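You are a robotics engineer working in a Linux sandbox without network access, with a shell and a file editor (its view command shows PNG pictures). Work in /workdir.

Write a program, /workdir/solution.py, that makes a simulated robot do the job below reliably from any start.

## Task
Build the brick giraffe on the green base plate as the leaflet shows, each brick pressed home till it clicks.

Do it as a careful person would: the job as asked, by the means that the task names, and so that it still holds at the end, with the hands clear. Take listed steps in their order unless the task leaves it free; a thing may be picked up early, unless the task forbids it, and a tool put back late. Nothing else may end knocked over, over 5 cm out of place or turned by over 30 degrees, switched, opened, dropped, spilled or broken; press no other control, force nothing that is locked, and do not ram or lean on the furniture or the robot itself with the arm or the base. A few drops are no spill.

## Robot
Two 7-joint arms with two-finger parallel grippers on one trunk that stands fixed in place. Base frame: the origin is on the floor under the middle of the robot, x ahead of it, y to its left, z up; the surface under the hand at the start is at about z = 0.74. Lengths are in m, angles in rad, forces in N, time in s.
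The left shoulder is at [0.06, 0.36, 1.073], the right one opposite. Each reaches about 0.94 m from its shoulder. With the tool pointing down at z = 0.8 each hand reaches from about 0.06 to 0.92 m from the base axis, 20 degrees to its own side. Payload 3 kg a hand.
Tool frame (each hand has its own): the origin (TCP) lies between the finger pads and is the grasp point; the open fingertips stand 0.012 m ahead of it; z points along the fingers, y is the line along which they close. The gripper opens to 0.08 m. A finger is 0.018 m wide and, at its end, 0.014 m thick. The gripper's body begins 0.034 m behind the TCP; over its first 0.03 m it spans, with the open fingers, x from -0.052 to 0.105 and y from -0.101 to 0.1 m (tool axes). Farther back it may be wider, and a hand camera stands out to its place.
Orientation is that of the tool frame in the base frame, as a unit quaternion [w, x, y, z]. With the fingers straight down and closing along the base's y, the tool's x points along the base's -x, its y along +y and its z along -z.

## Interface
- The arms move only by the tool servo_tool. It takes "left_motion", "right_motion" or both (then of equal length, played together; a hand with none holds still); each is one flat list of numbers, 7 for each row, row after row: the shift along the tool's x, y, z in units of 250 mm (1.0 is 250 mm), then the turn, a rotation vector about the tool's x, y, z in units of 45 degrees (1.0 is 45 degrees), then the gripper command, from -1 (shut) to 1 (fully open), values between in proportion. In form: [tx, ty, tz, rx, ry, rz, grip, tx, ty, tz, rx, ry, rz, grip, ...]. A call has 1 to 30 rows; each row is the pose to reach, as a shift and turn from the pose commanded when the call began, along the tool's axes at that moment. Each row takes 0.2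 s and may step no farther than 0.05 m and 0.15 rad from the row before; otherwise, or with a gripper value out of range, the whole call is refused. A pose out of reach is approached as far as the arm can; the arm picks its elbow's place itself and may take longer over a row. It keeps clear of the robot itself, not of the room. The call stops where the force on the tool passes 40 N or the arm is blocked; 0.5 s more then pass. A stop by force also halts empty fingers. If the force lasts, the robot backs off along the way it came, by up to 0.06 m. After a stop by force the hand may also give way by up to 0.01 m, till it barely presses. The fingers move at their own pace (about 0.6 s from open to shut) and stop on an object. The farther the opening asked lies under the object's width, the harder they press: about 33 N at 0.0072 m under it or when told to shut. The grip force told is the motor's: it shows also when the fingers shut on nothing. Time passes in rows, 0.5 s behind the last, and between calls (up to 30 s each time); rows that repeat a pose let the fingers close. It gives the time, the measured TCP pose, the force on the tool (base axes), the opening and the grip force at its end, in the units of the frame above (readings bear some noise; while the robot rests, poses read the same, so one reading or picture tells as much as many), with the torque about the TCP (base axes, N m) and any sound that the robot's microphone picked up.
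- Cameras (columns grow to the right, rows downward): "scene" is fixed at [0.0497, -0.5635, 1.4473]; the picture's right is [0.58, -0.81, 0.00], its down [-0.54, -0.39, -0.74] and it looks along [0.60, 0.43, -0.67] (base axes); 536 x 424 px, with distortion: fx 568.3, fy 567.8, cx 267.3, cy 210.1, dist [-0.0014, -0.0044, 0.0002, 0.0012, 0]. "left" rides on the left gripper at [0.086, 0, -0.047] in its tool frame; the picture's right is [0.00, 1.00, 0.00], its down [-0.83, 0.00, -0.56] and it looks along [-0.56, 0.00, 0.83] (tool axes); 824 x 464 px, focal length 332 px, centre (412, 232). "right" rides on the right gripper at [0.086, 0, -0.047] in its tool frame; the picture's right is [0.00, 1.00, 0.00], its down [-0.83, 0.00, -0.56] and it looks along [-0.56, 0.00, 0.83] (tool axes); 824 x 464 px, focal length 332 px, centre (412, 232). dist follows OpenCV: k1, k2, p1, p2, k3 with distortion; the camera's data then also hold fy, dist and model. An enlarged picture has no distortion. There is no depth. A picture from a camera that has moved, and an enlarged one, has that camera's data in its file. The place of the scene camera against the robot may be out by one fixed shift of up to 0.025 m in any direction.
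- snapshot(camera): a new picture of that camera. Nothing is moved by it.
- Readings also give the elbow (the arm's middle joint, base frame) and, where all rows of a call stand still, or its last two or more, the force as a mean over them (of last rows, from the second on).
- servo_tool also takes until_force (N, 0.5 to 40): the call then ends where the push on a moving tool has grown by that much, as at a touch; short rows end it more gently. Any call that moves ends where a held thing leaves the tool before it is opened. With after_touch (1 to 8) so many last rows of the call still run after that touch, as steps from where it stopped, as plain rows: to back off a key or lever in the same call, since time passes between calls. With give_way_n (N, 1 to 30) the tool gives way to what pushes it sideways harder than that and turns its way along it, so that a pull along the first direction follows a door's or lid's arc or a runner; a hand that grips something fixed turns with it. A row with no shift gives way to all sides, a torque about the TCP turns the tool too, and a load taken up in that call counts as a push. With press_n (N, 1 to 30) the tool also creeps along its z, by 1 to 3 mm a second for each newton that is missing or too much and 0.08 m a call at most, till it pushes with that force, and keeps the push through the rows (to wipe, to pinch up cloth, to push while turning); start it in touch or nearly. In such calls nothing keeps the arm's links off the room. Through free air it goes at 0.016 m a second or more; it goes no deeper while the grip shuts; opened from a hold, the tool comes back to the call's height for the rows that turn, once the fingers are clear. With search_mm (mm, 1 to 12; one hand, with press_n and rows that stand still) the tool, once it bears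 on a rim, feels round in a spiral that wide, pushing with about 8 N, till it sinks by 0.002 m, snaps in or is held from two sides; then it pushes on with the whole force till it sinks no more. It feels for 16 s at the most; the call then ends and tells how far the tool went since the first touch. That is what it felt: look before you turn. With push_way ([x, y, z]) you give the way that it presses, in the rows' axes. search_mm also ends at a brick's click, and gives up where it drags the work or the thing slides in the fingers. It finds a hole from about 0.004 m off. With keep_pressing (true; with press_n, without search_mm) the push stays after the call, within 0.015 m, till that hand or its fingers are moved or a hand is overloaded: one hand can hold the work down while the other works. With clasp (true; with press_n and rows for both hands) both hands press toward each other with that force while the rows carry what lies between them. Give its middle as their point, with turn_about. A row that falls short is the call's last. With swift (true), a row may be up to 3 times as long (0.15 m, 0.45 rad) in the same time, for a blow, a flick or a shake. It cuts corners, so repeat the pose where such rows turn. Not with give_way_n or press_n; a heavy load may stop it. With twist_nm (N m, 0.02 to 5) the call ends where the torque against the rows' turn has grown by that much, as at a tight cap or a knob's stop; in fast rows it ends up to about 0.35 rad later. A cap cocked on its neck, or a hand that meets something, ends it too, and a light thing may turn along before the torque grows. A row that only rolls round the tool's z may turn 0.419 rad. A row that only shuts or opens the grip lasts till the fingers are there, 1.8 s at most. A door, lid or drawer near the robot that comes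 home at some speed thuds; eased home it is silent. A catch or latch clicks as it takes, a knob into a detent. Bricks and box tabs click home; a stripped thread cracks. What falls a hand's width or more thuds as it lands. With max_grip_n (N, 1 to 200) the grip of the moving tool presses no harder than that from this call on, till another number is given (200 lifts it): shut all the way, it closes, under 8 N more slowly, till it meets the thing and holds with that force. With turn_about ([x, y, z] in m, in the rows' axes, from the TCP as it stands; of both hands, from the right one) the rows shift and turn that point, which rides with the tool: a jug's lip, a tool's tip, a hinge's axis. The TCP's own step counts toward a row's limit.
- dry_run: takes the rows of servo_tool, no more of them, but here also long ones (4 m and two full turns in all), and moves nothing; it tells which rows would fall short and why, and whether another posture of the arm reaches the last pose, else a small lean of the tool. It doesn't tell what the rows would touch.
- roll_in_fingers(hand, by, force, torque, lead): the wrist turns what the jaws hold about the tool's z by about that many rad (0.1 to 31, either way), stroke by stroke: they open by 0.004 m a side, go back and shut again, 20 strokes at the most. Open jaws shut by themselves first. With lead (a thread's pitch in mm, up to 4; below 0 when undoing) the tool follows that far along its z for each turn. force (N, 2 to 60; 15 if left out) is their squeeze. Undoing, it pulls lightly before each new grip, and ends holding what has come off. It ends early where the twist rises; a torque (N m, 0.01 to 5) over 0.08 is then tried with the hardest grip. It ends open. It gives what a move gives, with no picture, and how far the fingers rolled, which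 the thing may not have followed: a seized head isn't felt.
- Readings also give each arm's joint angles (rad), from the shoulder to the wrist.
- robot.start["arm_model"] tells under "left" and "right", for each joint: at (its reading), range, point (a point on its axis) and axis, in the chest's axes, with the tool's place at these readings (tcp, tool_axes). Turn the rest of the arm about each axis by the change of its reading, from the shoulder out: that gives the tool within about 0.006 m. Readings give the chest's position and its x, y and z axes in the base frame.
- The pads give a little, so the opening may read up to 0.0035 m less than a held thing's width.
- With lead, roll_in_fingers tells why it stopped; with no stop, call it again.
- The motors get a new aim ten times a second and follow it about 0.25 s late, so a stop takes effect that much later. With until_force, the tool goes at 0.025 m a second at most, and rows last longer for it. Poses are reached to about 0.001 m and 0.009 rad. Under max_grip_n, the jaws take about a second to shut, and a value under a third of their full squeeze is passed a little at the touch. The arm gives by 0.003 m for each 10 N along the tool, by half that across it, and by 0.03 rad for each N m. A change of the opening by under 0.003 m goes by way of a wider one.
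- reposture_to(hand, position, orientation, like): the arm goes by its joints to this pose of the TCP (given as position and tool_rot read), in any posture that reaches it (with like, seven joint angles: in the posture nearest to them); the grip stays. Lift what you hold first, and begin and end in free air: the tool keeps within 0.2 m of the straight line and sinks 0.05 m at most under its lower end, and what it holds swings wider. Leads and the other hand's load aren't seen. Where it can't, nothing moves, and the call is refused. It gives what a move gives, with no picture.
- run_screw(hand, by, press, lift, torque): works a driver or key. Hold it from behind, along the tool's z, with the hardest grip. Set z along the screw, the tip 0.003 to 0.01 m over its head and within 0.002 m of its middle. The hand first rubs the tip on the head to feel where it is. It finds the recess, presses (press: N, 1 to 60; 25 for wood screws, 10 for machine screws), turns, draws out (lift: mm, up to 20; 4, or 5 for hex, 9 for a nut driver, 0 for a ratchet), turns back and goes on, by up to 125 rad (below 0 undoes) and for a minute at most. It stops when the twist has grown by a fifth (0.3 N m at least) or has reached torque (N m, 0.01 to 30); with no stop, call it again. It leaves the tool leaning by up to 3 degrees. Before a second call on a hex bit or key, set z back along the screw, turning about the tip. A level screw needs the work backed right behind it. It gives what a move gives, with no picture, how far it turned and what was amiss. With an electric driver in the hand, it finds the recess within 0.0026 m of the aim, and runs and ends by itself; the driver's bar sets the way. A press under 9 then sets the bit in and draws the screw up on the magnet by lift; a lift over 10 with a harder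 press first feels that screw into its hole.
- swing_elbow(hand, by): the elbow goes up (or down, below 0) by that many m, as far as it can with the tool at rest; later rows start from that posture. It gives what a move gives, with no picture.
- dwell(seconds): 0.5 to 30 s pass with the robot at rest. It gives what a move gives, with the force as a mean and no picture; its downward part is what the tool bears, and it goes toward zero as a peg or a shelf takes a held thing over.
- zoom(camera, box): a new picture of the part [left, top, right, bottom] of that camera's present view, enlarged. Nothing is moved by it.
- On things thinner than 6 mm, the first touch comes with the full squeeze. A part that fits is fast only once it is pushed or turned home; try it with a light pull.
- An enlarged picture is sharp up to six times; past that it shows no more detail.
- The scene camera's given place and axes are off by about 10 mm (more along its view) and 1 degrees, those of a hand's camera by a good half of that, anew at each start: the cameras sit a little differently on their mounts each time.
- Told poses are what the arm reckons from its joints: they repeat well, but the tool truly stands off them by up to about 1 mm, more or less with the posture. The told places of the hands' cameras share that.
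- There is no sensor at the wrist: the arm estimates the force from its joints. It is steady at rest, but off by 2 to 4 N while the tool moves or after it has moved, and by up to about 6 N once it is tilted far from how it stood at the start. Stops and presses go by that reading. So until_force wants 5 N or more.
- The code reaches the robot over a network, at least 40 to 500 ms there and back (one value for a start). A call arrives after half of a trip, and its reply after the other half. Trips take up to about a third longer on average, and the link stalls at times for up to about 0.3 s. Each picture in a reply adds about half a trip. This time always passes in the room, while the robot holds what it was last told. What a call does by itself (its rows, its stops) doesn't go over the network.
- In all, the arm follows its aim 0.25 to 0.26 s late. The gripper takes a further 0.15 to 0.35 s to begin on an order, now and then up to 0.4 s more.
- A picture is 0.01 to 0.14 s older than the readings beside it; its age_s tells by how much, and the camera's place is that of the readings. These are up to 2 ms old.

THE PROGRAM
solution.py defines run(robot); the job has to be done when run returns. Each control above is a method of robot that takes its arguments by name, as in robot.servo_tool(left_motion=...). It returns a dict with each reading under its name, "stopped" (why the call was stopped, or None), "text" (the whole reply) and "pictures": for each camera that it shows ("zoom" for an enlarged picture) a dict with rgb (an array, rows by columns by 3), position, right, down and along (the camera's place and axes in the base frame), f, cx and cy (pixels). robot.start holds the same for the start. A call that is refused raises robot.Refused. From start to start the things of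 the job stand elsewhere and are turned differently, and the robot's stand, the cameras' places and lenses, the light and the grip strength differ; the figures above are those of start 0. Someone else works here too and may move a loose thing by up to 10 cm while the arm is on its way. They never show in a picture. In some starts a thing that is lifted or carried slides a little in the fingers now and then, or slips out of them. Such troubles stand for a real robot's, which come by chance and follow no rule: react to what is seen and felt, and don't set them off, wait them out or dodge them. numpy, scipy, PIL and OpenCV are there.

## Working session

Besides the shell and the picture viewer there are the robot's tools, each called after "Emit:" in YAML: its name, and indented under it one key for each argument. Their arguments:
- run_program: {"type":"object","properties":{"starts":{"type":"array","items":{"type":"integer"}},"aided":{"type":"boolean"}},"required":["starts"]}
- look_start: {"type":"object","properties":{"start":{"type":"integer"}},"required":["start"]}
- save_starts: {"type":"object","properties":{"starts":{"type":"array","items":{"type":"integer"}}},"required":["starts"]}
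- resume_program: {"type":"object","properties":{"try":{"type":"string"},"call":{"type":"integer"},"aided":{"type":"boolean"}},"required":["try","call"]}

Start 0 reads:
time: 0.0
left_position: [0.5229, 0.2338, 1.0212]
left_tool_rot: [0.0, 0.0, 1.0, 0.0]
left_contact_force: [0.0, 0.0, 0.0]
left_ft_torque: [0.0, 0.0, 0.0]
left_opening: 0.0801
left_grip_force: 0.1
left_joint angles: [0.157, -0.141, 0.108, 2.368, 0.019, 0.915, 0.251]
left_elbow: [0.095, 0.3458, 1.3969]
right_position: [0.6119, -0.2386, 1.0643]
right_tool_rot: [0.0, 0.0, 1.0, 0.0]
right_contact_force: [0.0, 0.0, 0.0]
right_ft_torque: [0.0, 0.0, 0.0]
right_opening: 0.0801
right_grip_force: 0.1
right_joint angles: [0.127, 0.058, 0.091, 2.014, -0.007, 1.068, 0.22]
right_elbow: [0.159, -0.34, 1.3839]
chest position: [0.0, 0.0001, 1.073]
chest axes: [[1.0, 0.0, 0.0], [0.0, 1.0, 0.0], [0.0, 0.0, 1.0]]
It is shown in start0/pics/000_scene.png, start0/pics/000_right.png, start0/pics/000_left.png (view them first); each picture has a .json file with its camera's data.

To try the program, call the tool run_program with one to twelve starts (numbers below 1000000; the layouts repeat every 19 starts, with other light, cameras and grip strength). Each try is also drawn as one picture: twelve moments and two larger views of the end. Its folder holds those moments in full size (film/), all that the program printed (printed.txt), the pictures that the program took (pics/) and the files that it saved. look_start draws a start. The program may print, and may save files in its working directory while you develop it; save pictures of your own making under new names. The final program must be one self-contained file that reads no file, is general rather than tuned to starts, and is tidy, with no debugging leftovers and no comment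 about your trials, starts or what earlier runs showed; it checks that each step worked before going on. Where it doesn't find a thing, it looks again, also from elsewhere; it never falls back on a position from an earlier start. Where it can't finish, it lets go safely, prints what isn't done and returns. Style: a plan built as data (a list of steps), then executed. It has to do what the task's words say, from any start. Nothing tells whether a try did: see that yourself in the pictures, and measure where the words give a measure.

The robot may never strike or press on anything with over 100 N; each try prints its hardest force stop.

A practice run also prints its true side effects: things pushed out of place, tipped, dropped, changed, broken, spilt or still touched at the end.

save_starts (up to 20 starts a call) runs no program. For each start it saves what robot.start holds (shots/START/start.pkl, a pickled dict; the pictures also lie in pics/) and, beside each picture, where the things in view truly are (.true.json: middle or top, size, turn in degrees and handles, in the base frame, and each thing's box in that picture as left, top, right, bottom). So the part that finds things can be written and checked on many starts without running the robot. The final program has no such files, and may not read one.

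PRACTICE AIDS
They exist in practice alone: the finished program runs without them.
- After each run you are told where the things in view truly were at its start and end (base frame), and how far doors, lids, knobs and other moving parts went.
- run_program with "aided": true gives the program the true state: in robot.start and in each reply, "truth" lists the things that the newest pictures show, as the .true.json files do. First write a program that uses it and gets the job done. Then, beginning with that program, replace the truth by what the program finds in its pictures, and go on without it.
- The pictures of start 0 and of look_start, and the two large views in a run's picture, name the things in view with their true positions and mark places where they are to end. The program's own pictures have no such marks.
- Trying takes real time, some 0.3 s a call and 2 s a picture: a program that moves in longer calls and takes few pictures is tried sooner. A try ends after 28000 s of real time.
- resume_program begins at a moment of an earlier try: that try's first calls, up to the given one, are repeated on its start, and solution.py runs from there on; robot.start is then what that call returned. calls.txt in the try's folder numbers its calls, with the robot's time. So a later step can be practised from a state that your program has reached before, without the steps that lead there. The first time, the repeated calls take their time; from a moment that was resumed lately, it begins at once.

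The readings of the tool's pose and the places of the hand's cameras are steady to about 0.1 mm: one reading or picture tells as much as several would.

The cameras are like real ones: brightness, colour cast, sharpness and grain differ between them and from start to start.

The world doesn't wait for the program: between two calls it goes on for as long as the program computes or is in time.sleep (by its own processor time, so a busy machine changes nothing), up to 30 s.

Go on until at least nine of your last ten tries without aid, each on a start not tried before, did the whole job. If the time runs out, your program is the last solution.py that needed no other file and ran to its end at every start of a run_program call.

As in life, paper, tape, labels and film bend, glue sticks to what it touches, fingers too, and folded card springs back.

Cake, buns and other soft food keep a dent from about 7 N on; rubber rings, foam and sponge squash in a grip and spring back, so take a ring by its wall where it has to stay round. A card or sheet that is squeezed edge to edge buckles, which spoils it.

```bash
cd /workdir; ls -laR . | head -50; cat start0/pics/*.json; python3 -c "import numpy, scipy, cv2, sys; print(numpy.__version__, scipy.__version__, cv2.__version__, sys.version)"; nproc; free -g
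```

```text
.:
total 16
drwxr-xr-x  4 agent agent 4096 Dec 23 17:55 .
drwxr-xr-x 22 root  root  4096 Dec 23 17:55 ..
drwxr-xr-x  2 agent agent 4096 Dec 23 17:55 pics
drwxr-xr-x  3 agent agent 4096 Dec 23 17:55 start0

./pics:
total 8
drwxr-xr-x 2 agent agent 4096 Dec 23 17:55 .
drwxr-xr-x 4 agent agent 4096 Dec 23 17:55 ..

./start0:
total 12
drwxr-xr-x 3 agent agent 4096 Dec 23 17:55 .
drwxr-xr-x 4 agent agent 4096 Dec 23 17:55 ..
drwxr-xr-x 2 agent agent 4096 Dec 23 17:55 pics

./start0/pics:
total 1364
drwxr-xr-x 2 agent agent   4096 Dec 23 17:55 .
drwxr-xr-x 3 agent agent   4096 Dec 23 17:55 ..
-rw-r--r-- 1 agent agent    195 Jan  1  1970 000_left.json
-rw-r--r-- 1 agent agent 480432 Jan  1  1970 000_left.png
-rw-r--r-- 1 agent agent    196 Jan  1  1970 000_right.json
-rw-r--r-- 1 agent agent 510448 Jan  1  1970 000_right.png
-rw-r--r-- 1 agent agent    278 Jan  1  1970 000_scene.json
-rw-r--r-- 1 agent agent 377265 Jan  1  1970 000_scene.png
{"position": [0.4356, 0.2338, 1.068], "right": [0.0023, 1.0, 0.0009], "down": [0.8274, -0.0024, 0.5616], "along": [0.5616, -0.0007, -0.8274], "f": 332.3, "cx": 412.0, "cy": 232.0, "age_s": 0.014}{"position": [0.5254, -0.2393, 1.112], "right": [0.0014, 1.0, 0.0005], "down": [0.8274, -0.0015, 0.5617], "along": [0.5617, -0.0004, -0.8273], "f": 332.3, "cx": 412.0, "cy": 232.0, "age_s": 0.029}{"position": [0.0497, -0.5635, 1.4473], "right": [0.5828, -0.8126, 0.0], "down": [-0.5429, -0.3893, -0.7441], "along": [0.6047, 0.4336, -0.6681], "f": 568.3, "cx": 267.3, "cy": 210.1, "fy": 567.8, "dist": [-0.0014, -0.0044, 0.0002, 0.0012, 0], "model": "radial", "age_s": 0.025}2.3.5 1.16.1 4.12.0 3.13.15 (main, Aug  5 2026, 12:25:43) [GCC 15.3.0]
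2
               total        used        free      shared  buff/cache   available
Mem:               3           0           3           0           0           3
Swap:              0           0           0
```

View /workdir/start0/pics/000_scene.png

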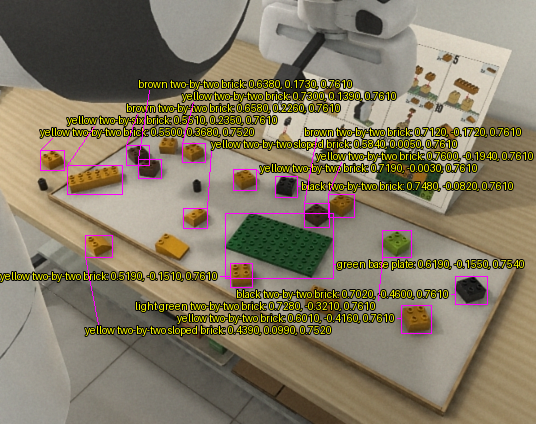

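View /workdir/start0/pics/000_right.png

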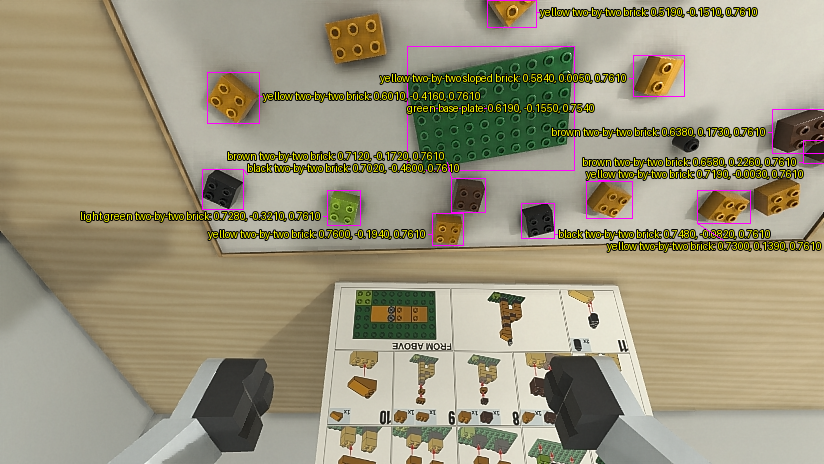

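View /workdir/start0/pics/000_left.png

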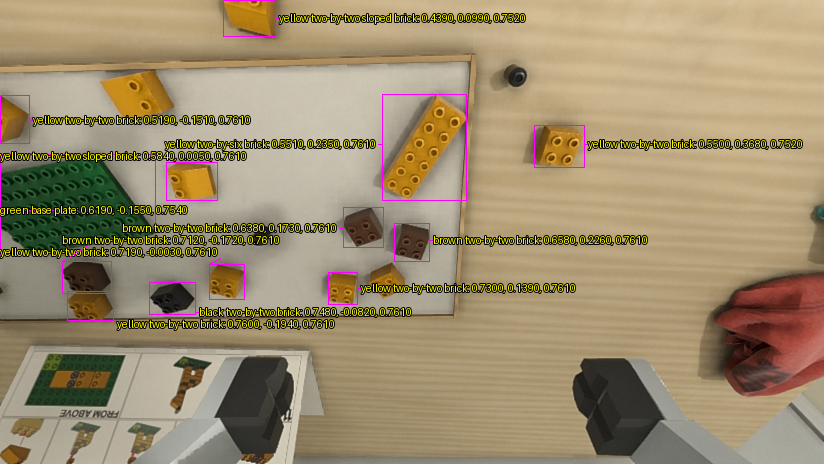

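Emit:
save_starts:
  starts: [0,1,2,3,4,5,6,7,8,9,10,11,12,13,14,15,16,17,18]

```text
shots/0: start.pkl, pics/000_scene.true.json, pics/000_right.true.json, pics/000_left.true.json
shots/1: start.pkl, pics/000_scene.true.json, pics/000_right.true.json, pics/000_left.true.json
shots/2: start.pkl, pics/000_scene.true.json, pics/000_right.true.json, pics/000_left.true.json
shots/3: start.pkl, pics/000_scene.true.json, pics/000_right.true.json, pics/000_left.true.json
shots/4: start.pkl, pics/000_scene.true.json, pics/000_right.true.json, pics/000_left.true.json
shots/5: start.pkl, pics/000_scene.true.json, pics/000_right.true.json, pics/000_left.true.json
shots/6: start.pkl, pics/000_scene.true.json, pics/000_right.true.json, pics/000_left.true.json
shots/7: start.pkl, pics/000_scene.true.json, pics/000_right.true.json, pics/000_left.true.json
shots/8: start.pkl, pics/000_scene.true.json, pics/000_right.true.json, pics/000_left.true.json
shots/9: start.pkl, pics/000_scene.true.json, pics/000_right.true.json, pics/000_left.true.json
shots/10: start.pkl, pics/000_scene.true.json, pics/000_right.true.json, pics/000_left.true.json
shots/11: start.pkl, pics/000_scene.true.json, pics/000_right.true.json, pics/000_left.true.json
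shots/12: start.pkl, pics/000_scene.true.json, pics/000_right.true.json, pics/000_left.true.json
shots/13: start.pkl, pics/000_scene.true.json, pics/000_right.true.json, pics/000_left.true.json
shots/14: start.pkl, pics/000_scene.true.json, pics/000_right.true.json, pics/000_left.true.json
shots/15: start.pkl, pics/000_scene.true.json, pics/000_right.true.json, pics/000_left.true.json
shots/16: start.pkl, pics/000_scene.true.json, pics/000_right.true.json, pics/000_left.true.json
shots/17: start.pkl, pics/000_scene.true.json, pics/000_right.true.json, pics/000_left.true.json
shots/18: start.pkl, pics/000_scene.true.json, pics/000_right.true.json, pics/000_left.true.json
```

```bash
cd /workdir; ls -R shots/0 pics | head -40; cat shots/0/pics/000_scene.true.json; echo; cat shots/0/pics/000_right.true.json; echo; python3 -c "
import pickle
s=pickle.load(open('shots/0/start.pkl','rb'))
for k,v in s.items():
    if k=='pictures':
        for c,p in v.items(): print(c,{a:(b if a!='rgb' else b.shape) for a,b in p.items()})
    else: print(k,repr(v))
"
```

```text
pics:

shots/0:
pics
start.pkl

shots/0/pics:
000_left.json
000_left.png
000_left.true.json
000_right.json
000_right.png
000_right.true.json
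000_scene.json
000_scene.png
000_scene.true.json
{"time_s": 0.0, "things": [{"name": "green base plate", "centre": [0.619, -0.155, 0.754], "size": [0.16, 0.096, 0.011], "yaw": -80.0, "tilt": 0, "foot_top_z": [0.749, 0.76], "box": [225, 213, 333, 278]}, {"name": "black two-by-two brick", "centre": [0.748, -0.082, 0.761], "size": [0.032, 0.032, 0.023], "yaw": 17.0, "tilt": 0, "foot_top_z": [0.749, 0.772], "box": [275, 176, 297, 197]}, {"name": "black two-by-two brick", "centre": [0.702, -0.46, 0.761], "size": [0.032, 0.032, 0.023], "yaw": -33.0, "tilt": 0, "foot_top_z": [0.749, 0.772], "box": [455, 276, 487, 304]}, {"name": "light green two-by-two brick", "centre": [0.728, -0.321, 0.761], "size": [0.032, 0.032, 0.023], "yaw": -17.0, "tilt": 0, "foot_top_z": [0.749, 0.772], "box": [382, 230, 411, 257]}, {"name": "yellow two-by-two brick", "centre": [0.519, -0.151, 0.761], "size": [0.032, 0.032, 0.023], "yaw": 43.0, "tilt": 0, "foot_top_z": [0.749, 0.772], "box": [230, 263, 252, 287]}, {"name": "yellow two-by-two brick", "centre": [0.601, -0.416, 0.761], "size": [0.032, 0.032, 0.023], "yaw": 135.0, "tilt": 0, "foot_top_z": [0.749, 0.772], "box": [401, 305, 431, 333]}, {"name": "yellow two-by-two brick", "centre": [0.55, 0.368, 0.752], "size": [0.032, 0.032, 0.023], "yaw": -97.0, "tilt": 0, "foot_top_z": [0.74, 0.763], "box": [40, 150, 64, 170]}, {"name": "yellow two-by-two brick", "centre": [0.719, -0.003, 0.761], "size": [0.032, 0.032, 0.023], "yaw": 69.0, "tilt": 0, "foot_top_z": [0.749, 0.772], "box": [233, 169, 256, 190]}, {"name": "yellow two-by-six brick", "centre": [0.551, 0.235, 0.761], "size": [0.096, 0.032, 0.023], "yaw": 148.0, "tilt": 0, "foot_top_z": [0.749, 0.772], "box": [67, 165, 122, 194]}, {"name": "yellow two-by-two sloped brick", "centre": [0.439, 0.099,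 0.752], "size": [0.032, 0.032, 0.023], "yaw": -14.0, "tilt": 0, "foot_top_z": [0.74, 0.763], "box": [85, 235, 112, 257]}, {"name": "brown two-by-two brick", "centre": [0.658, 0.226, 0.761], "size": [0.032, 0.032, 0.023], "yaw": 74.0, "tilt": 0, "foot_top_z": [0.749, 0.772], "box": [126, 145, 149, 165]}, {"name": "yellow two-by-two brick", "centre": [0.76, -0.194, 0.761], "size": [0.032, 0.032, 0.023], "yaw": 172.0, "tilt": 0, "foot_top_z": [0.749, 0.772], "box": [328, 194, 354, 217]}, {"name": "yellow two-by-two sloped brick", "centre": [0.584, 0.005, 0.761], "size": [0.032, 0.032, 0.023], "yaw": 84.0, "tilt": 0, "foot_top_z": [0.749, 0.772], "box": [183, 208, 207, 228]}, {"name": "brown two-by-two brick", "centre": [0.712, -0.172, 0.761], "size": [0.032, 0.032, 0.023], "yaw": -9.0, "tilt": 0, "foot_top_z": [0.749, 0.772], "box": [304, 203, 329, 227]}, {"name": "yellow two-by-two brick", "centre": [0.73, 0.139, 0.761], "size": [0.032, 0.032, 0.023], "yaw": 169.0, "tilt": 0, "foot_top_z": [0.749, 0.772], "box": [182, 143, 205, 162]}, {"name": "brown two-by-two brick", "centre": [0.638, 0.173, 0.761], "size": [0.032, 0.032, 0.023], "yaw": -68.0, "tilt": 0, "foot_top_z": [0.749, 0.772], "box": [138, 159, 161, 178]}]}
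{"time_s": 0.0, "things": [{"name": "green base plate", "centre": [0.619, -0.155, 0.754], "size": [0.16, 0.096, 0.011], "yaw": -80.0, "tilt": 0, "foot_top_z": [0.749, 0.76], "box": [407, 46, 574, 170]}, {"name": "black two-by-two brick", "centre": [0.748, -0.082, 0.761], "size": [0.032, 0.032, 0.023], "yaw": 17.0, "tilt": 0, "foot_top_z": [0.749, 0.772], "box": [521, 203, 554, 238]}, {"name": "black two-by-two brick", "centre": [0.702, -0.46, 0.761], "size": [0.032, 0.032, 0.023], "yaw": -33.0, "tilt": 0, "foot_top_z": [0.749, 0.772], "box": [202, 169, 243, 209]}, {"name": "light green two-by-two brick", "centre": [0.728, -0.321, 0.761], "size": [0.032, 0.032, 0.023], "yaw": -17.0, "tilt": 0, "foot_top_z": [0.749, 0.772], "box": [327, 190, 360, 225]}, {"name": "yellow two-by-two brick", "centre": [0.519, -0.151, 0.761], "size": [0.032, 0.032, 0.023], "yaw": 43.0, "tilt": 0, "foot_top_z": [0.749, 0.772], "box": [487, 0, 536, 27]}, {"name": "yellow two-by-two brick", "centre": [0.601, -0.416, 0.761], "size": [0.032, 0.032, 0.023], "yaw": 135.0, "tilt": 0, "foot_top_z": [0.749, 0.772], "box": [207, 72, 259, 123]}, {"name": "yellow two-by-two brick", "centre": [0.55, 0.368, 0.752], "size": [0.032, 0.032, 0.023], "yaw": -97.0, "tilt": 0, "foot_top_z": [0.74, 0.763]}, {"name": "yellow two-by-two brick", "centre": [0.719, -0.003, 0.761], "size": [0.032, 0.032, 0.023], "yaw": 69.0, "tilt": 0, "foot_top_z": [0.749, 0.772], "box": [586, 181, 632, 218]}, {"name": "yellow two-by-six brick", "centre": [0.551, 0.235, 0.761], "size": [0.096, 0.032, 0.023], "yaw": 148.0, "tilt": 0, "foot_top_z": [0.749, 0.772]}, {"name": "yellow two-by-two sloped brick", "centre": [0.439, 0.099, 0.752], "size": [0.032, 0.032, 0.023], "yaw": -14.0, "tilt": 0, "foot_top_z": [0.74, 0.763]}, {"name": "brown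 two-by-two brick", "centre": [0.658, 0.226, 0.761], "size": [0.032, 0.032, 0.023], "yaw": 74.0, "tilt": 0, "foot_top_z": [0.749, 0.772], "box": [803, 140, 824, 163]}, {"name": "yellow two-by-two brick", "centre": [0.76, -0.194, 0.761], "size": [0.032, 0.032, 0.023], "yaw": 172.0, "tilt": 0, "foot_top_z": [0.749, 0.772], "box": [432, 213, 463, 245]}, {"name": "yellow two-by-two sloped brick", "centre": [0.584, 0.005, 0.761], "size": [0.032, 0.032, 0.023], "yaw": 84.0, "tilt": 0, "foot_top_z": [0.749, 0.772], "box": [633, 55, 684, 96]}, {"name": "brown two-by-two brick", "centre": [0.712, -0.172, 0.761], "size": [0.032, 0.032, 0.023], "yaw": -9.0, "tilt": 0, "foot_top_z": [0.749, 0.772], "box": [451, 178, 485, 212]}, {"name": "yellow two-by-two brick", "centre": [0.73, 0.139, 0.761], "size": [0.032, 0.032, 0.023], "yaw": 169.0, "tilt": 0, "foot_top_z": [0.749, 0.772], "box": [697, 190, 750, 223]}, {"name": "brown two-by-two brick", "centre": [0.638, 0.173, 0.761], "size": [0.032, 0.032, 0.023], "yaw": -68.0, "tilt": 0, "foot_top_z": [0.749, 0.772], "box": [772, 109, 824, 153]}]}
stopped None
text 'time: 0.0\nleft_position: [0.5229, 0.2338, 1.0212]\nleft_tool_rot: [0.0, 0.0, 1.0, 0.0]\nleft_contact_force: [0.0, 0.0, 0.0]\nleft_ft_torque: [0.0, 0.0, 0.0]\nleft_opening: 0.0801\nleft_grip_force: 0.1\nleft_joint angles: [0.157, -0.141, 0.108, 2.368, 0.019, 0.915, 0.251]\nleft_elbow: [0.095, 0.3458, 1.3969]\nright_position: [0.6119, -0.2386, 1.0643]\nright_tool_rot: [0.0, 0.0, 1.0, 0.0]\nright_contact_force: [0.0, 0.0, 0.0]\nright_ft_torque: [0.0, 0.0, 0.0]\nright_opening: 0.0801\nright_grip_force: 0.1\nright_joint angles: [0.127, 0.058, 0.091, 2.014, -0.007, 1.068, 0.22]\nright_elbow: [0.159, -0.34, 1.3839]\nchest position: [0.0, 0.0001, 1.073]\nchest axes: [[1.0, 0.0, 0.0], [0.0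, 1.0, 0.0], [0.0, 0.0, 1.0]]'
time 0.0
left_position [0.5229, 0.2338, 1.0212]
left_tool_rot [0.0, 0.0, 1.0, 0.0]
left_contact_force [0.0, 0.0, 0.0]
left_ft_torque [0.0, 0.0, 0.0]
left_opening 0.0801
left_grip_force 0.1
left_joint angles [0.157, -0.141, 0.108, 2.368, 0.019, 0.915, 0.251]
left_elbow [0.095, 0.3458, 1.3969]
right_position [0.6119, -0.2386, 1.0643]
right_tool_rot [0.0, 0.0, 1.0, 0.0]
right_contact_force [0.0, 0.0, 0.0]
right_ft_torque [0.0, 0.0, 0.0]
right_opening 0.0801
right_grip_force 0.1
right_joint angles [0.127, 0.058, 0.091, 2.014, -0.007, 1.068, 0.22]
right_elbow [0.159, -0.34, 1.3839]
chest position [0.0, 0.0001, 1.073]
chest axes [[1.0, 0.0, 0.0], [0.0, 1.0, 0.0], [0.0, 0.0, 1.0]]
scene {'position': array([ 0.0497, -0.5635,  1.4473]), 'right': array([ 0.5828, -0.8126,  0.    ]), 'down': array([-0.5429, -0.3893, -0.7441]), 'along': array([ 0.6047,  0.4336, -0.6681]), 'f': 568.3, 'cx': 267.3, 'cy': 210.1, 'fy': 567.8, 'dist': array([-0.0014, -0.0044,  0.0002,  0.0012,  0.    ]), 'model': 'radial', 'age_s': 0.025, 'rgb': (424, 536, 3)}
right {'position': array([ 0.5254, -0.2393,  1.112 ]), 'right': array([1.4e-03, 1.0e+00, 5.0e-04]), 'down': array([ 0.8274, -0.0015,  0.5617]), 'along': array([ 5.617e-01, -4.000e-04, -8.273e-01]), 'f': 332.3, 'cx': 412.0, 'cy': 232.0, 'age_s': 0.029, 'rgb': (464, 824, 3)}
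left {'position': array([0.4356, 0.2338, 1.068 ]), 'right': array([2.3e-03, 1.0e+00, 9.0e-04]), 'down': array([ 0.8274, -0.0024,  0.5616]), 'along': array([ 5.616e-01, -7.000e-04, -8.274e-01]), 'f': 332.3, 'cx': 412.0, 'cy': 232.0, 'age_s': 0.014, 'rgb': (464, 824, 3)}
arm_model {'left': {'at': [0.15691, -0.1419, 0.10821, 2.36859, 0.01937, 0.91403, 0.25168], 'range': [[-2.86234, 2.86234], [-1.72788, 1.72788], [-2.86234, 2.86234], [0.10472, 3.03687], [-2.86234, 2.86234], [-0.57596, 3.12414], [-3.64774, 2.07694]], 'point': [[0.06, 0.36, 0.0], [0.06, 0.36, 0.0], [0.0159, 0.367, 0.3128], [0.0947, 0.3455, 0.3244], [0.4376, 0.2555, 0.1553], [0.4376, 0.2555, 0.1553], [0.5228, 0.2336, 0.0483]], 'axis': [[0.0, 0.0, -1.0], [0.1562, 0.9877, 0.0], [0.1396, -0.0221, -0.99], [0.2608, 0.9653, 0.0153], [-0.7669, 0.1976, 0.6106], [0.2494, 0.9684, 0.0], [0.0, 0.0, 1.0]], 'slides': [False, False, False, False, False, False, False], 'tcp': [0.5228, 0.2336, -0.0517], 'tool_axes': [[-1.0, 0.0004, 0.0], [0.0004, 1.0, 0.0], [0.0, 0.0, -1.0]]}, 'right': {'at': [0.12723, 0.05829, 0.09058, 2.01463, -0.00611, 1.06884, 0.22009], 'range': [[-2.86234, 2.86234], [-1.72788, 1.72788], [-2.86234, 2.86234], [0.10472, 3.03687], [-2.86234, 2.86234], [-0.57596, 3.12414], [-3.64774, 2.07694]], 'point': [[0.06, -0.36, 0.0], [0.06, -0.36, 0.0], [0.0783, -0.3577, 0.3155], [0.1587, -0.3399, 0.3107], [0.526, -0.258, 0.1983], [0.526, -0.258, 0.1983], [0.6119, -0.2388, 0.0913]], 'axis': [[0.0, 0.0, 1.0], [-0.1269, 0.9919, 0.0], [0.0578, 0.0074, 0.9983], [-0.2159, 0.9764, 0.0053], [0.8555, 0.1917, -0.4811], [-0.2188, 0.9758, -0.0001], [0.0002, -0.0001, -1.0]], 'slides': [False, False, False, False, False, False, False], 'tcp': [0.6119, -0.2388, -0.0087], 'tool_axes': [[-1.0, -0.0005, -0.0002], [-0.0005, 1.0, -0.0001],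 [0.0002, -0.0001, -1.0]]}}
```

```bash
cd /workdir; mkdir -p dev; cat > dev/mont.py <<'E'
import sys, numpy as np
from PIL import Image, ImageDraw
def mont(files, cols, out, scale=1.0, labels=None):
    ims=[Image.open(f).convert('RGB') if isinstance(f,str) else Image.fromarray(f) for f in files]
    ims=[i.resize((int(i.width*scale),int(i.height*scale)),Image.LANCZOS) for i in ims]
    w=max(i.width for i in ims);h=max(i.height for i in ims)
    rows=(len(ims)+cols-1)//cols
    M=Image.new('RGB',(w*cols,h*rows))
    for k,i in enumerate(ims):
        if labels: ImageDraw.Draw(i).text((3,3),str(labels[k]),fill=(255,0,0))
        M.paste(i,((k%cols)*w,(k//cols)*h))
    M.save(out)
E
python3 -c "
import sys; sys.path.insert(0,'dev')
from mont import *
mont([f'shots/{i}/pics/000_scene.png' for i in range(0,9)],3,'dev/m1.png',1.0,list(range(0,9)))
mont([f'shots/{i}/pics/000_scene.png' for i in range(9,19)],4,'dev/m2.png',0.9,list(range(9,19)))
"
```

```text
(no output)
```

View /workdir/dev/m1.png

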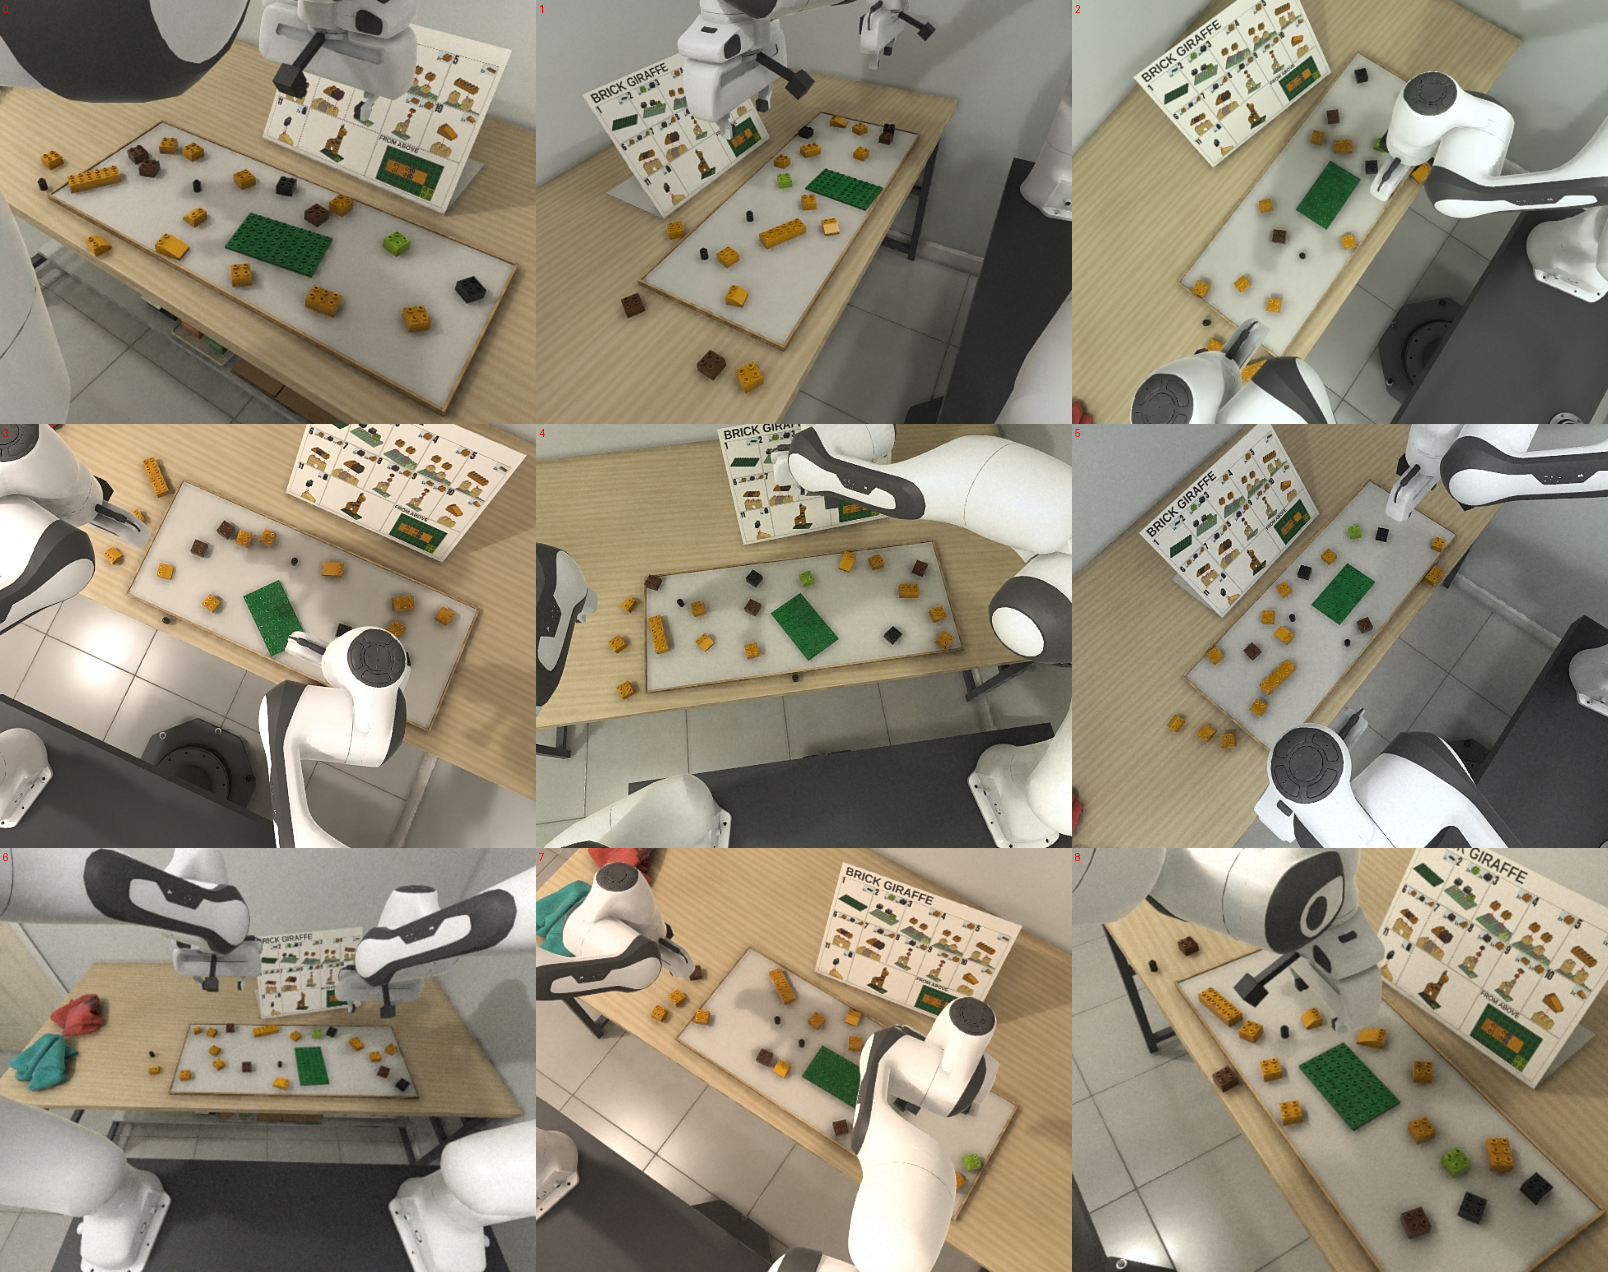

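View /workdir/dev/m2.png

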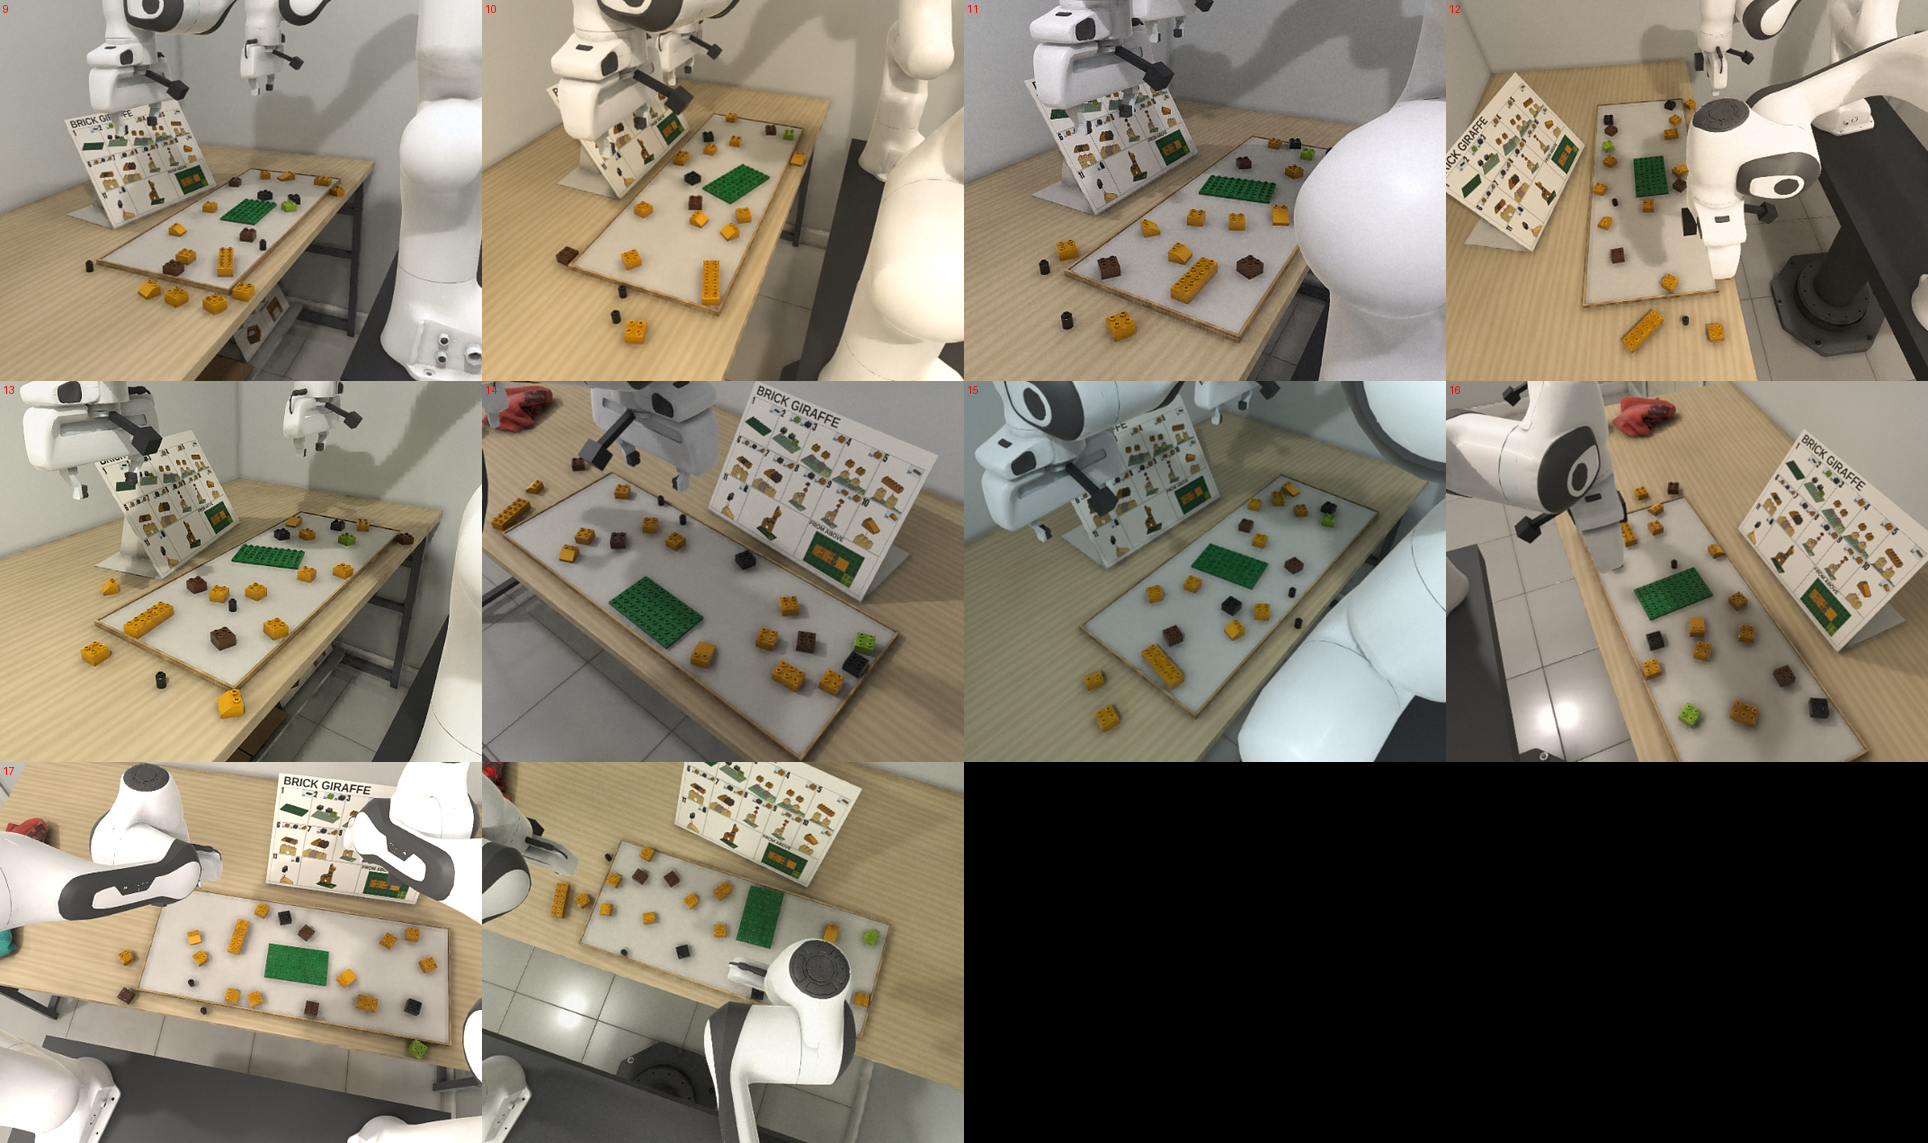

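```bash
cd /workdir; python3 -c "
import json,pickle,collections
for i in range(19):
    T={}
    for c in ['scene','left','right']:
        for t in json.load(open(f'shots/{i}/pics/000_{c}.true.json'))['things']:
            T[(t['name'],tuple(t['centre']))]=t
    s=pickle.load(open(f'shots/{i}/start.pkl','rb'))
    P=[t for t in T.values() if 'plate' in t['name']][0]
    xs=[t['centre'][0] for t in T.values()];ys=[t['centre'][1] for t in T.values()]
    print(i,len(T),P['centre'],P['yaw'],P['foot_top_z'],'x',min(xs),max(xs),'y',min(ys),max(ys),s['left_position'],s['right_position'],s['chest position'], s['pictures']['right']['f'],s['pictures']['right']['rgb'].shape)
    print('    ',dict(collections.Counter(t['name'].replace('two-by-','2x').replace(' brick','') for t in T.values())))
"
cat > solution.py <<'E'
import numpy as np
def run(robot):
    r = robot.zoom(camera='scene', box=[300,10,490,190])
    print(r['text'])
    print({k:(v if k!='rgb' else v.shape) for k,v in r['pictures']['zoom'].items()})
    r = robot.snapshot(camera='right')
    print(r['text'])
    print(r.keys())
E
```

```text
0 16 [0.619, -0.155, 0.754] -80.0 [0.749, 0.76] x 0.439 0.76 y -0.46 0.368 [0.5229, 0.2338, 1.0212] [0.6119, -0.2386, 1.0643] [0.0, 0.0001, 1.073] 332.3 (464, 824, 3)
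     {'green base plate': 1, 'black 2xtwo': 2, 'light green 2xtwo': 1, 'yellow 2xtwo': 6, 'yellow 2xsix': 1, 'yellow 2xtwo sloped': 2, 'brown 2xtwo': 3}
1 16 [0.504, -0.147, 0.754] 176.0 [0.749, 0.76] x 0.438 0.766 y -0.459 0.378 [0.5476, 0.1571, 1.0709] [0.4984, -0.3148, 1.0167] [-0.0002, 0.0, 1.0731] 332.3 (464, 824, 3)
     {'green base plate': 1, 'black 2xtwo': 2, 'light green 2xtwo': 1, 'yellow 2xtwo': 6, 'yellow 2xsix': 1, 'yellow 2xtwo sloped': 2, 'brown 2xtwo': 3}
2 16 [0.607, -0.148, 0.754] 91.0 [0.749, 0.76] x 0.493 0.729 y -0.487 0.308 [0.5033, 0.2622, 1.0542] [0.4738, -0.2335, 1.0032] [0.0001, 0.0001, 1.0728] 332.3 (464, 824, 3)
     {'green base plate': 1, 'black 2xtwo': 2, 'light green 2xtwo': 1, 'yellow 2xtwo': 6, 'yellow 2xsix': 1, 'yellow 2xtwo sloped': 2, 'brown 2xtwo': 3}
3 16 [0.611, -0.053, 0.754] -130.0 [0.749, 0.76] x 0.491 0.811 y -0.417 0.369 [0.5892, 0.2697, 1.0735] [0.5419, -0.2028, 1.0036] [-0.0002, 0.0, 1.0731] 332.3 (464, 824, 3)
     {'green base plate': 1, 'black 2xtwo': 2, 'light green 2xtwo': 1, 'yellow 2xtwo': 6, 'yellow 2xsix': 1, 'yellow 2xtwo sloped': 2, 'brown 2xtwo': 3}
4 16 [0.482, 0.045, 0.754] -151.0 [0.749, 0.76] x 0.393 0.658 y -0.294 0.518 [0.4314, 0.5001, 1.0714] [0.6842, -0.0262, 1.0249] [0.0002, -0.0001, 1.0729] 332.3 (464, 824, 3)
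     {'green base plate': 1, 'black 2xtwo': 2, 'light green 2xtwo': 1, 'yellow 2xtwo': 6, 'yellow 2xsix': 1, 'yellow 2xtwo sloped': 2, 'brown 2xtwo': 3}
5 16 [0.708, -0.137, 0.754] 91.0 [0.749, 0.76] x 0.59 0.855 y -0.462 0.391 [0.4508, 0.2581, 1.0775] [0.6211, -0.2616, 1.0925] [-0.0, 0.0001, 1.073] 332.3 (464, 824, 3)
     {'green base plate': 1, 'black 2xtwo': 2, 'light green 2xtwo': 1, 'yellow 2xtwo': 6, 'yellow 2xsix': 1, 'yellow 2xtwo sloped': 2, 'brown 2xtwo': 3}
6 16 [0.485, -0.111, 0.754] 5.0 [0.749, 0.76] x 0.406 0.653 y -0.399 0.423 [0.4912, 0.1506, 1.0696] [0.487, -0.2379, 1.0035] [0.0, -0.0001, 1.073] 332.3 (464, 824, 3)
     {'green base plate': 1, 'black 2xtwo': 2, 'light green 2xtwo': 1, 'yellow 2xtwo': 6, 'yellow 2xsix': 1, 'yellow 2xtwo sloped': 2, 'brown 2xtwo': 3}
7 16 [0.607, -0.098, 0.754] 91.0 [0.749, 0.76] x 0.498 0.755 y -0.459 0.374 [0.537, 0.337, 0.9922] [0.627, -0.2778, 1.0161] [0.0001, 0.0001, 1.0729] 332.3 (464, 824, 3)
     {'green base plate': 1, 'black 2xtwo': 2, 'light green 2xtwo': 1, 'yellow 2xtwo': 6, 'yellow 2xsix': 1, 'yellow 2xtwo sloped': 2, 'brown 2xtwo': 3}
8 16 [0.607, -0.098, 0.754] 91.0 [0.749, 0.76] x 0.441 0.805 y -0.411 0.39 [0.5458, 0.2841, 0.9862] [0.5424, -0.1197, 0.9956] [0.0, -0.0, 1.0728] 332.3 (464, 824, 3)
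     {'green base plate': 1, 'black 2xtwo': 2, 'light green 2xtwo': 1, 'yellow 2xtwo': 6, 'yellow 2xsix': 1, 'yellow 2xtwo sloped': 2, 'brown 2xtwo': 3}
9 16 [0.557, -0.048, 0.754] 91.0 [0.749, 0.76] x 0.389 0.698 y -0.356 0.409 [0.6032, 0.3415, 1.054] [0.5581, -0.1407, 1.0659] [-0.0, -0.0001, 1.0731] 332.3 (464, 824, 3)
     {'green base plate': 1, 'black 2xtwo': 2, 'light green 2xtwo': 1, 'yellow 2xtwo': 6, 'yellow 2xsix': 1, 'yellow 2xtwo sloped': 2, 'brown 2xtwo': 3}
10 16 [0.417, -0.102, 0.754] 68.0 [0.749, 0.76] x 0.349 0.653 y -0.459 0.277 [0.476, 0.2759, 1.0605] [0.605, -0.1875, 0.9884] [0.0001, -0.0001, 1.073] 332.3 (464, 824, 3)
     {'green base plate': 1, 'black 2xtwo': 2, 'light green 2xtwo': 1, 'yellow 2xtwo': 6, 'yellow 2xsix': 1, 'yellow 2xtwo sloped': 2, 'brown 2xtwo': 3}
11 16 [0.442, -0.176, 0.754] 12.0 [0.749, 0.76] x 0.294 0.605 y -0.512 0.308 [0.4829, 0.2048, 1.0151] [0.6371, -0.198, 1.0769] [0.0002, 0.0002, 1.073] 332.3 (464, 824, 3)
     {'green base plate': 1, 'black 2xtwo': 2, 'light green 2xtwo': 1, 'yellow 2xtwo': 6, 'yellow 2xsix': 1, 'yellow 2xtwo sloped': 2, 'brown 2xtwo': 3}
12 16 [0.707, -0.148, 0.754] 91.0 [0.749, 0.76] x 0.541 0.856 y -0.498 0.323 [0.5978, 0.2725, 1.0044] [0.5036, -0.2742, 0.9847] [-0.0, -0.0001, 1.0731] 332.3 (464, 824, 3)
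     {'green base plate': 1, 'black 2xtwo': 2, 'light green 2xtwo': 1, 'yellow 2xtwo': 6, 'yellow 2xsix': 1, 'yellow 2xtwo sloped': 2, 'brown 2xtwo': 3}
13 16 [0.575, -0.077, 0.754] -162.0 [0.749, 0.76] x 0.341 0.77 y -0.384 0.375 [0.5912, 0.3462, 1.0194] [0.5235, -0.1634, 1.0012] [0.0, -0.0003, 1.0729] 332.3 (464, 824, 3)
     {'green base plate': 1, 'black 2xtwo': 2, 'light green 2xtwo': 1, 'yellow 2xtwo': 6, 'yellow 2xsix': 1, 'yellow 2xtwo sloped': 2, 'brown 2xtwo': 3}
14 16 [0.527, -0.071, 0.754] -92.0 [0.749, 0.76] x 0.517 0.75 y -0.422 0.438 [0.5238, 0.378, 1.0037] [0.524, -0.1151, 1.0877] [0.0, -0.0002, 1.0732] 332.3 (464, 824, 3)
     {'green base plate': 1, 'black 2xtwo': 2, 'light green 2xtwo': 1, 'yellow 2xtwo': 6, 'yellow 2xsix': 1, 'yellow 2xtwo sloped': 2, 'brown 2xtwo': 3}
15 16 [0.453, 0.001, 0.754] -169.0 [0.749, 0.76] x 0.308 0.546 y -0.354 0.449 [0.5033, 0.3493, 1.0679] [0.5519, -0.1132, 1.0662] [-0.0001, 0.0001, 1.073] 332.3 (464, 824, 3)
     {'green base plate': 1, 'black 2xtwo': 2, 'light green 2xtwo': 1, 'yellow 2xtwo': 6, 'yellow 2xsix': 1, 'yellow 2xtwo sloped': 2, 'brown 2xtwo': 3}
16 16 [0.569, 0.134, 0.754] 3.0 [0.749, 0.76] x 0.452 0.718 y -0.238 0.51 [0.4471, 0.4726, 1.0492] [0.407, 0.0513, 1.0542] [-0.0, 0.0001, 1.073] 332.3 (464, 824, 3)
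     {'green base plate': 1, 'black 2xtwo': 2, 'light green 2xtwo': 1, 'yellow 2xtwo': 6, 'yellow 2xsix': 1, 'yellow 2xtwo sloped': 2, 'brown 2xtwo': 3}
17 16 [0.457, -0.098, 0.754] 91.0 [0.749, 0.76] x 0.293 0.594 y -0.43 0.32 [0.5126, 0.1959, 1.0039] [0.6279, -0.24, 1.0134] [0.0001, 0.0001, 1.0732] 332.3 (464, 824, 3)
     {'green base plate': 1, 'black 2xtwo': 2, 'light green 2xtwo': 1, 'yellow 2xtwo': 6, 'yellow 2xsix': 1, 'yellow 2xtwo sloped': 2, 'brown 2xtwo': 3}
18 16 [0.691, -0.144, 0.754] -177.0 [0.749, 0.76] x 0.489 0.729 y -0.461 0.392 [0.5697, 0.3117, 1.0562] [0.4804, -0.2179, 1.0622] [0.0, 0.0002, 1.073] 332.3 (464, 824, 3)
     {'green base plate': 1, 'black 2xtwo': 2, 'light green 2xtwo': 1, 'yellow 2xtwo': 6, 'yellow 2xsix': 1, 'yellow 2xtwo sloped': 2, 'brown 2xtwo': 3}
```

Emit:
run_program:
  starts: [7]
  aided: true

```text
start 7: the program ran to its end; ended at 0 s after 2 calls; force stops 0; side effects: none; picture: runs/002_start7/film.png
truly, at the start (base frame, m): green base plate middle [0.607, -0.098, 0.754], turned 91.0 degrees; black two-by-two brick middle [0.635, -0.257, 0.761], turned 171.0 degrees; black two-by-two brick middle [0.707, -0.379, 0.761], turned -78.0 degrees; light green two-by-two brick middle [0.599, -0.459, 0.761], turned -133.0 degrees; yellow two-by-two brick middle [0.699, -0.083, 0.761], turned 119.0 degrees; yellow two-by-two brick middle [0.549, -0.386, 0.761], turned -100.0 degrees; yellow two-by-two brick middle [0.557, 0.364, 0.752], turned 75.0 degrees; yellow two-by-two brick middle [0.54, -0.448, 0.761], turned -110.0 degrees; yellow two-by-six brick middle [0.73, 0.156, 0.761], turned -121.0 degrees; yellow two-by-two sloped brick middle [0.755, -0.042, 0.761], turned -169.0 degrees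; brown two-by-two brick middle [0.546, 0.081, 0.761], turned 98.0 degrees; yellow two-by-two brick middle [0.498, 0.374, 0.752], turned -175.0 degrees; yellow two-by-two sloped brick middle [0.545, 0.03, 0.761], turned -179.0 degrees; brown two-by-two brick middle [0.5, -0.167, 0.761], turned -134.0 degrees; yellow two-by-two brick middle [0.698, 0.029, 0.761], turned 84.0 degrees; brown two-by-two brick middle [0.641, 0.369, 0.752], turned -137.0 degrees
truly, at the end (base frame, m): green base plate middle [0.607, -0.098, 0.754], turned 91.0 degrees; black two-by-two brick middle [0.635, -0.257, 0.761], turned 171.0 degrees; black two-by-two brick middle [0.707, -0.379, 0.761], turned -78.0 degrees; light green two-by-two brick middle [0.599, -0.459, 0.761], turned -133.0 degrees; yellow two-by-two brick middle [0.699, -0.083, 0.761], turned 119.0 degrees; yellow two-by-two brick middle [0.549, -0.386, 0.761], turned -100.0 degrees; yellow two-by-two brick middle [0.557, 0.364, 0.752], turned 75.0 degrees; yellow two-by-two brick middle [0.54, -0.448, 0.761], turned -110.0 degrees; yellow two-by-six brick middle [0.73, 0.156, 0.761], turned -121.0 degrees; yellow two-by-two sloped brick middle [0.755, -0.042, 0.761], turned -169.0 degrees; brown two-by-two brick middle [0.546, 0.081, 0.761], turned 98.0 degrees; yellow two-by-two brick middle [0.498, 0.374, 0.752], turned -175.0 degrees; yellow two-by-two sloped brick middle [0.545, 0.03, 0.761], turned -179.0 degrees; brown two-by-two brick middle [0.5, -0.167, 0.761], turned -134.0 degrees; yellow two-by-two brick middle [0.698, 0.029, 0.761], turned 84.0 degrees; brown two-by-two brick middle [0.641, 0.369, 0.752], turned -137.0 degrees
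2.34 times; it has an f, cx and cy of its own
{'position': array([ 0.1981, -0.2767,  2.0799]), 'right': array([ 0.5659, -0.8245,  0.    ]), 'down': array([-0.7769, -0.5332, -0.3348]), 'along': array([ 0.2761,  0.1895, -0.9423]), 'f': 1327.9, 'cx': -30.1, 'cy': 468.1, 'age_s': 0.037, 'rgb': (421, 536, 3)}
taken
dict_keys(['stopped', 'text', 'taken', 'truth', 'pictures'])
```

```bash
cd /workdir; cat > solution.py <<'E'
import numpy as np
from PIL import Image
from scipy.spatial.transform import Rotation as Rot
def R_of(q): return Rot.from_quat([q[1],q[2],q[3],q[0]]).as_matrix()
DOWN=np.diag([-1.,1,-1])
def move(robot,st,hand,p,R,grip=1):
    p0=np.array(st[hand+'_position']);R0=R_of(st[hand+'_tool_rot'])
    d=R0.T@(np.array(p)-p0); rv=Rot.from_matrix(R0.T@R).as_rotvec()
    n=int(max(np.linalg.norm(d)/0.04,np.linalg.norm(rv)/0.12))+1
    rows=[]
    for k in range(1,n+1):
        rows+=list(d*k/n/0.25)+list(rv*k/n/(np.pi/4))+[grip]
    return robot.servo_tool(**{hand+'_motion':[float(x) for x in rows]})
def run(robot):
    st=robot.start
    pl=[t for t in st['truth'] if 'plate' in t['name']][0]
    R=Rot.from_euler('y',-25,degrees=True).as_matrix()@DOWN
    st=move(robot,st,'right',[0.70,-0.13,1.0],R)
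    print(st['text']); print(st.keys(), st['pictures'].keys())
    r=robot.snapshot(camera='right')
    Image.fromarray(r['pictures']['right']['rgb'][::-1,::-1]).save('full.png')
    k=0
    for y in range(0,464-100,110):
        for x in range(170,620,200):
            r=robot.zoom(camera='right',box=[x,y,x+220,y+124])
            Image.fromarray(r['pictures']['zoom']['rgb'][::-1,::-1]).save(f'z{k}.png');k+=1
    print(r['text'])
E
```

```text
(no output)
```

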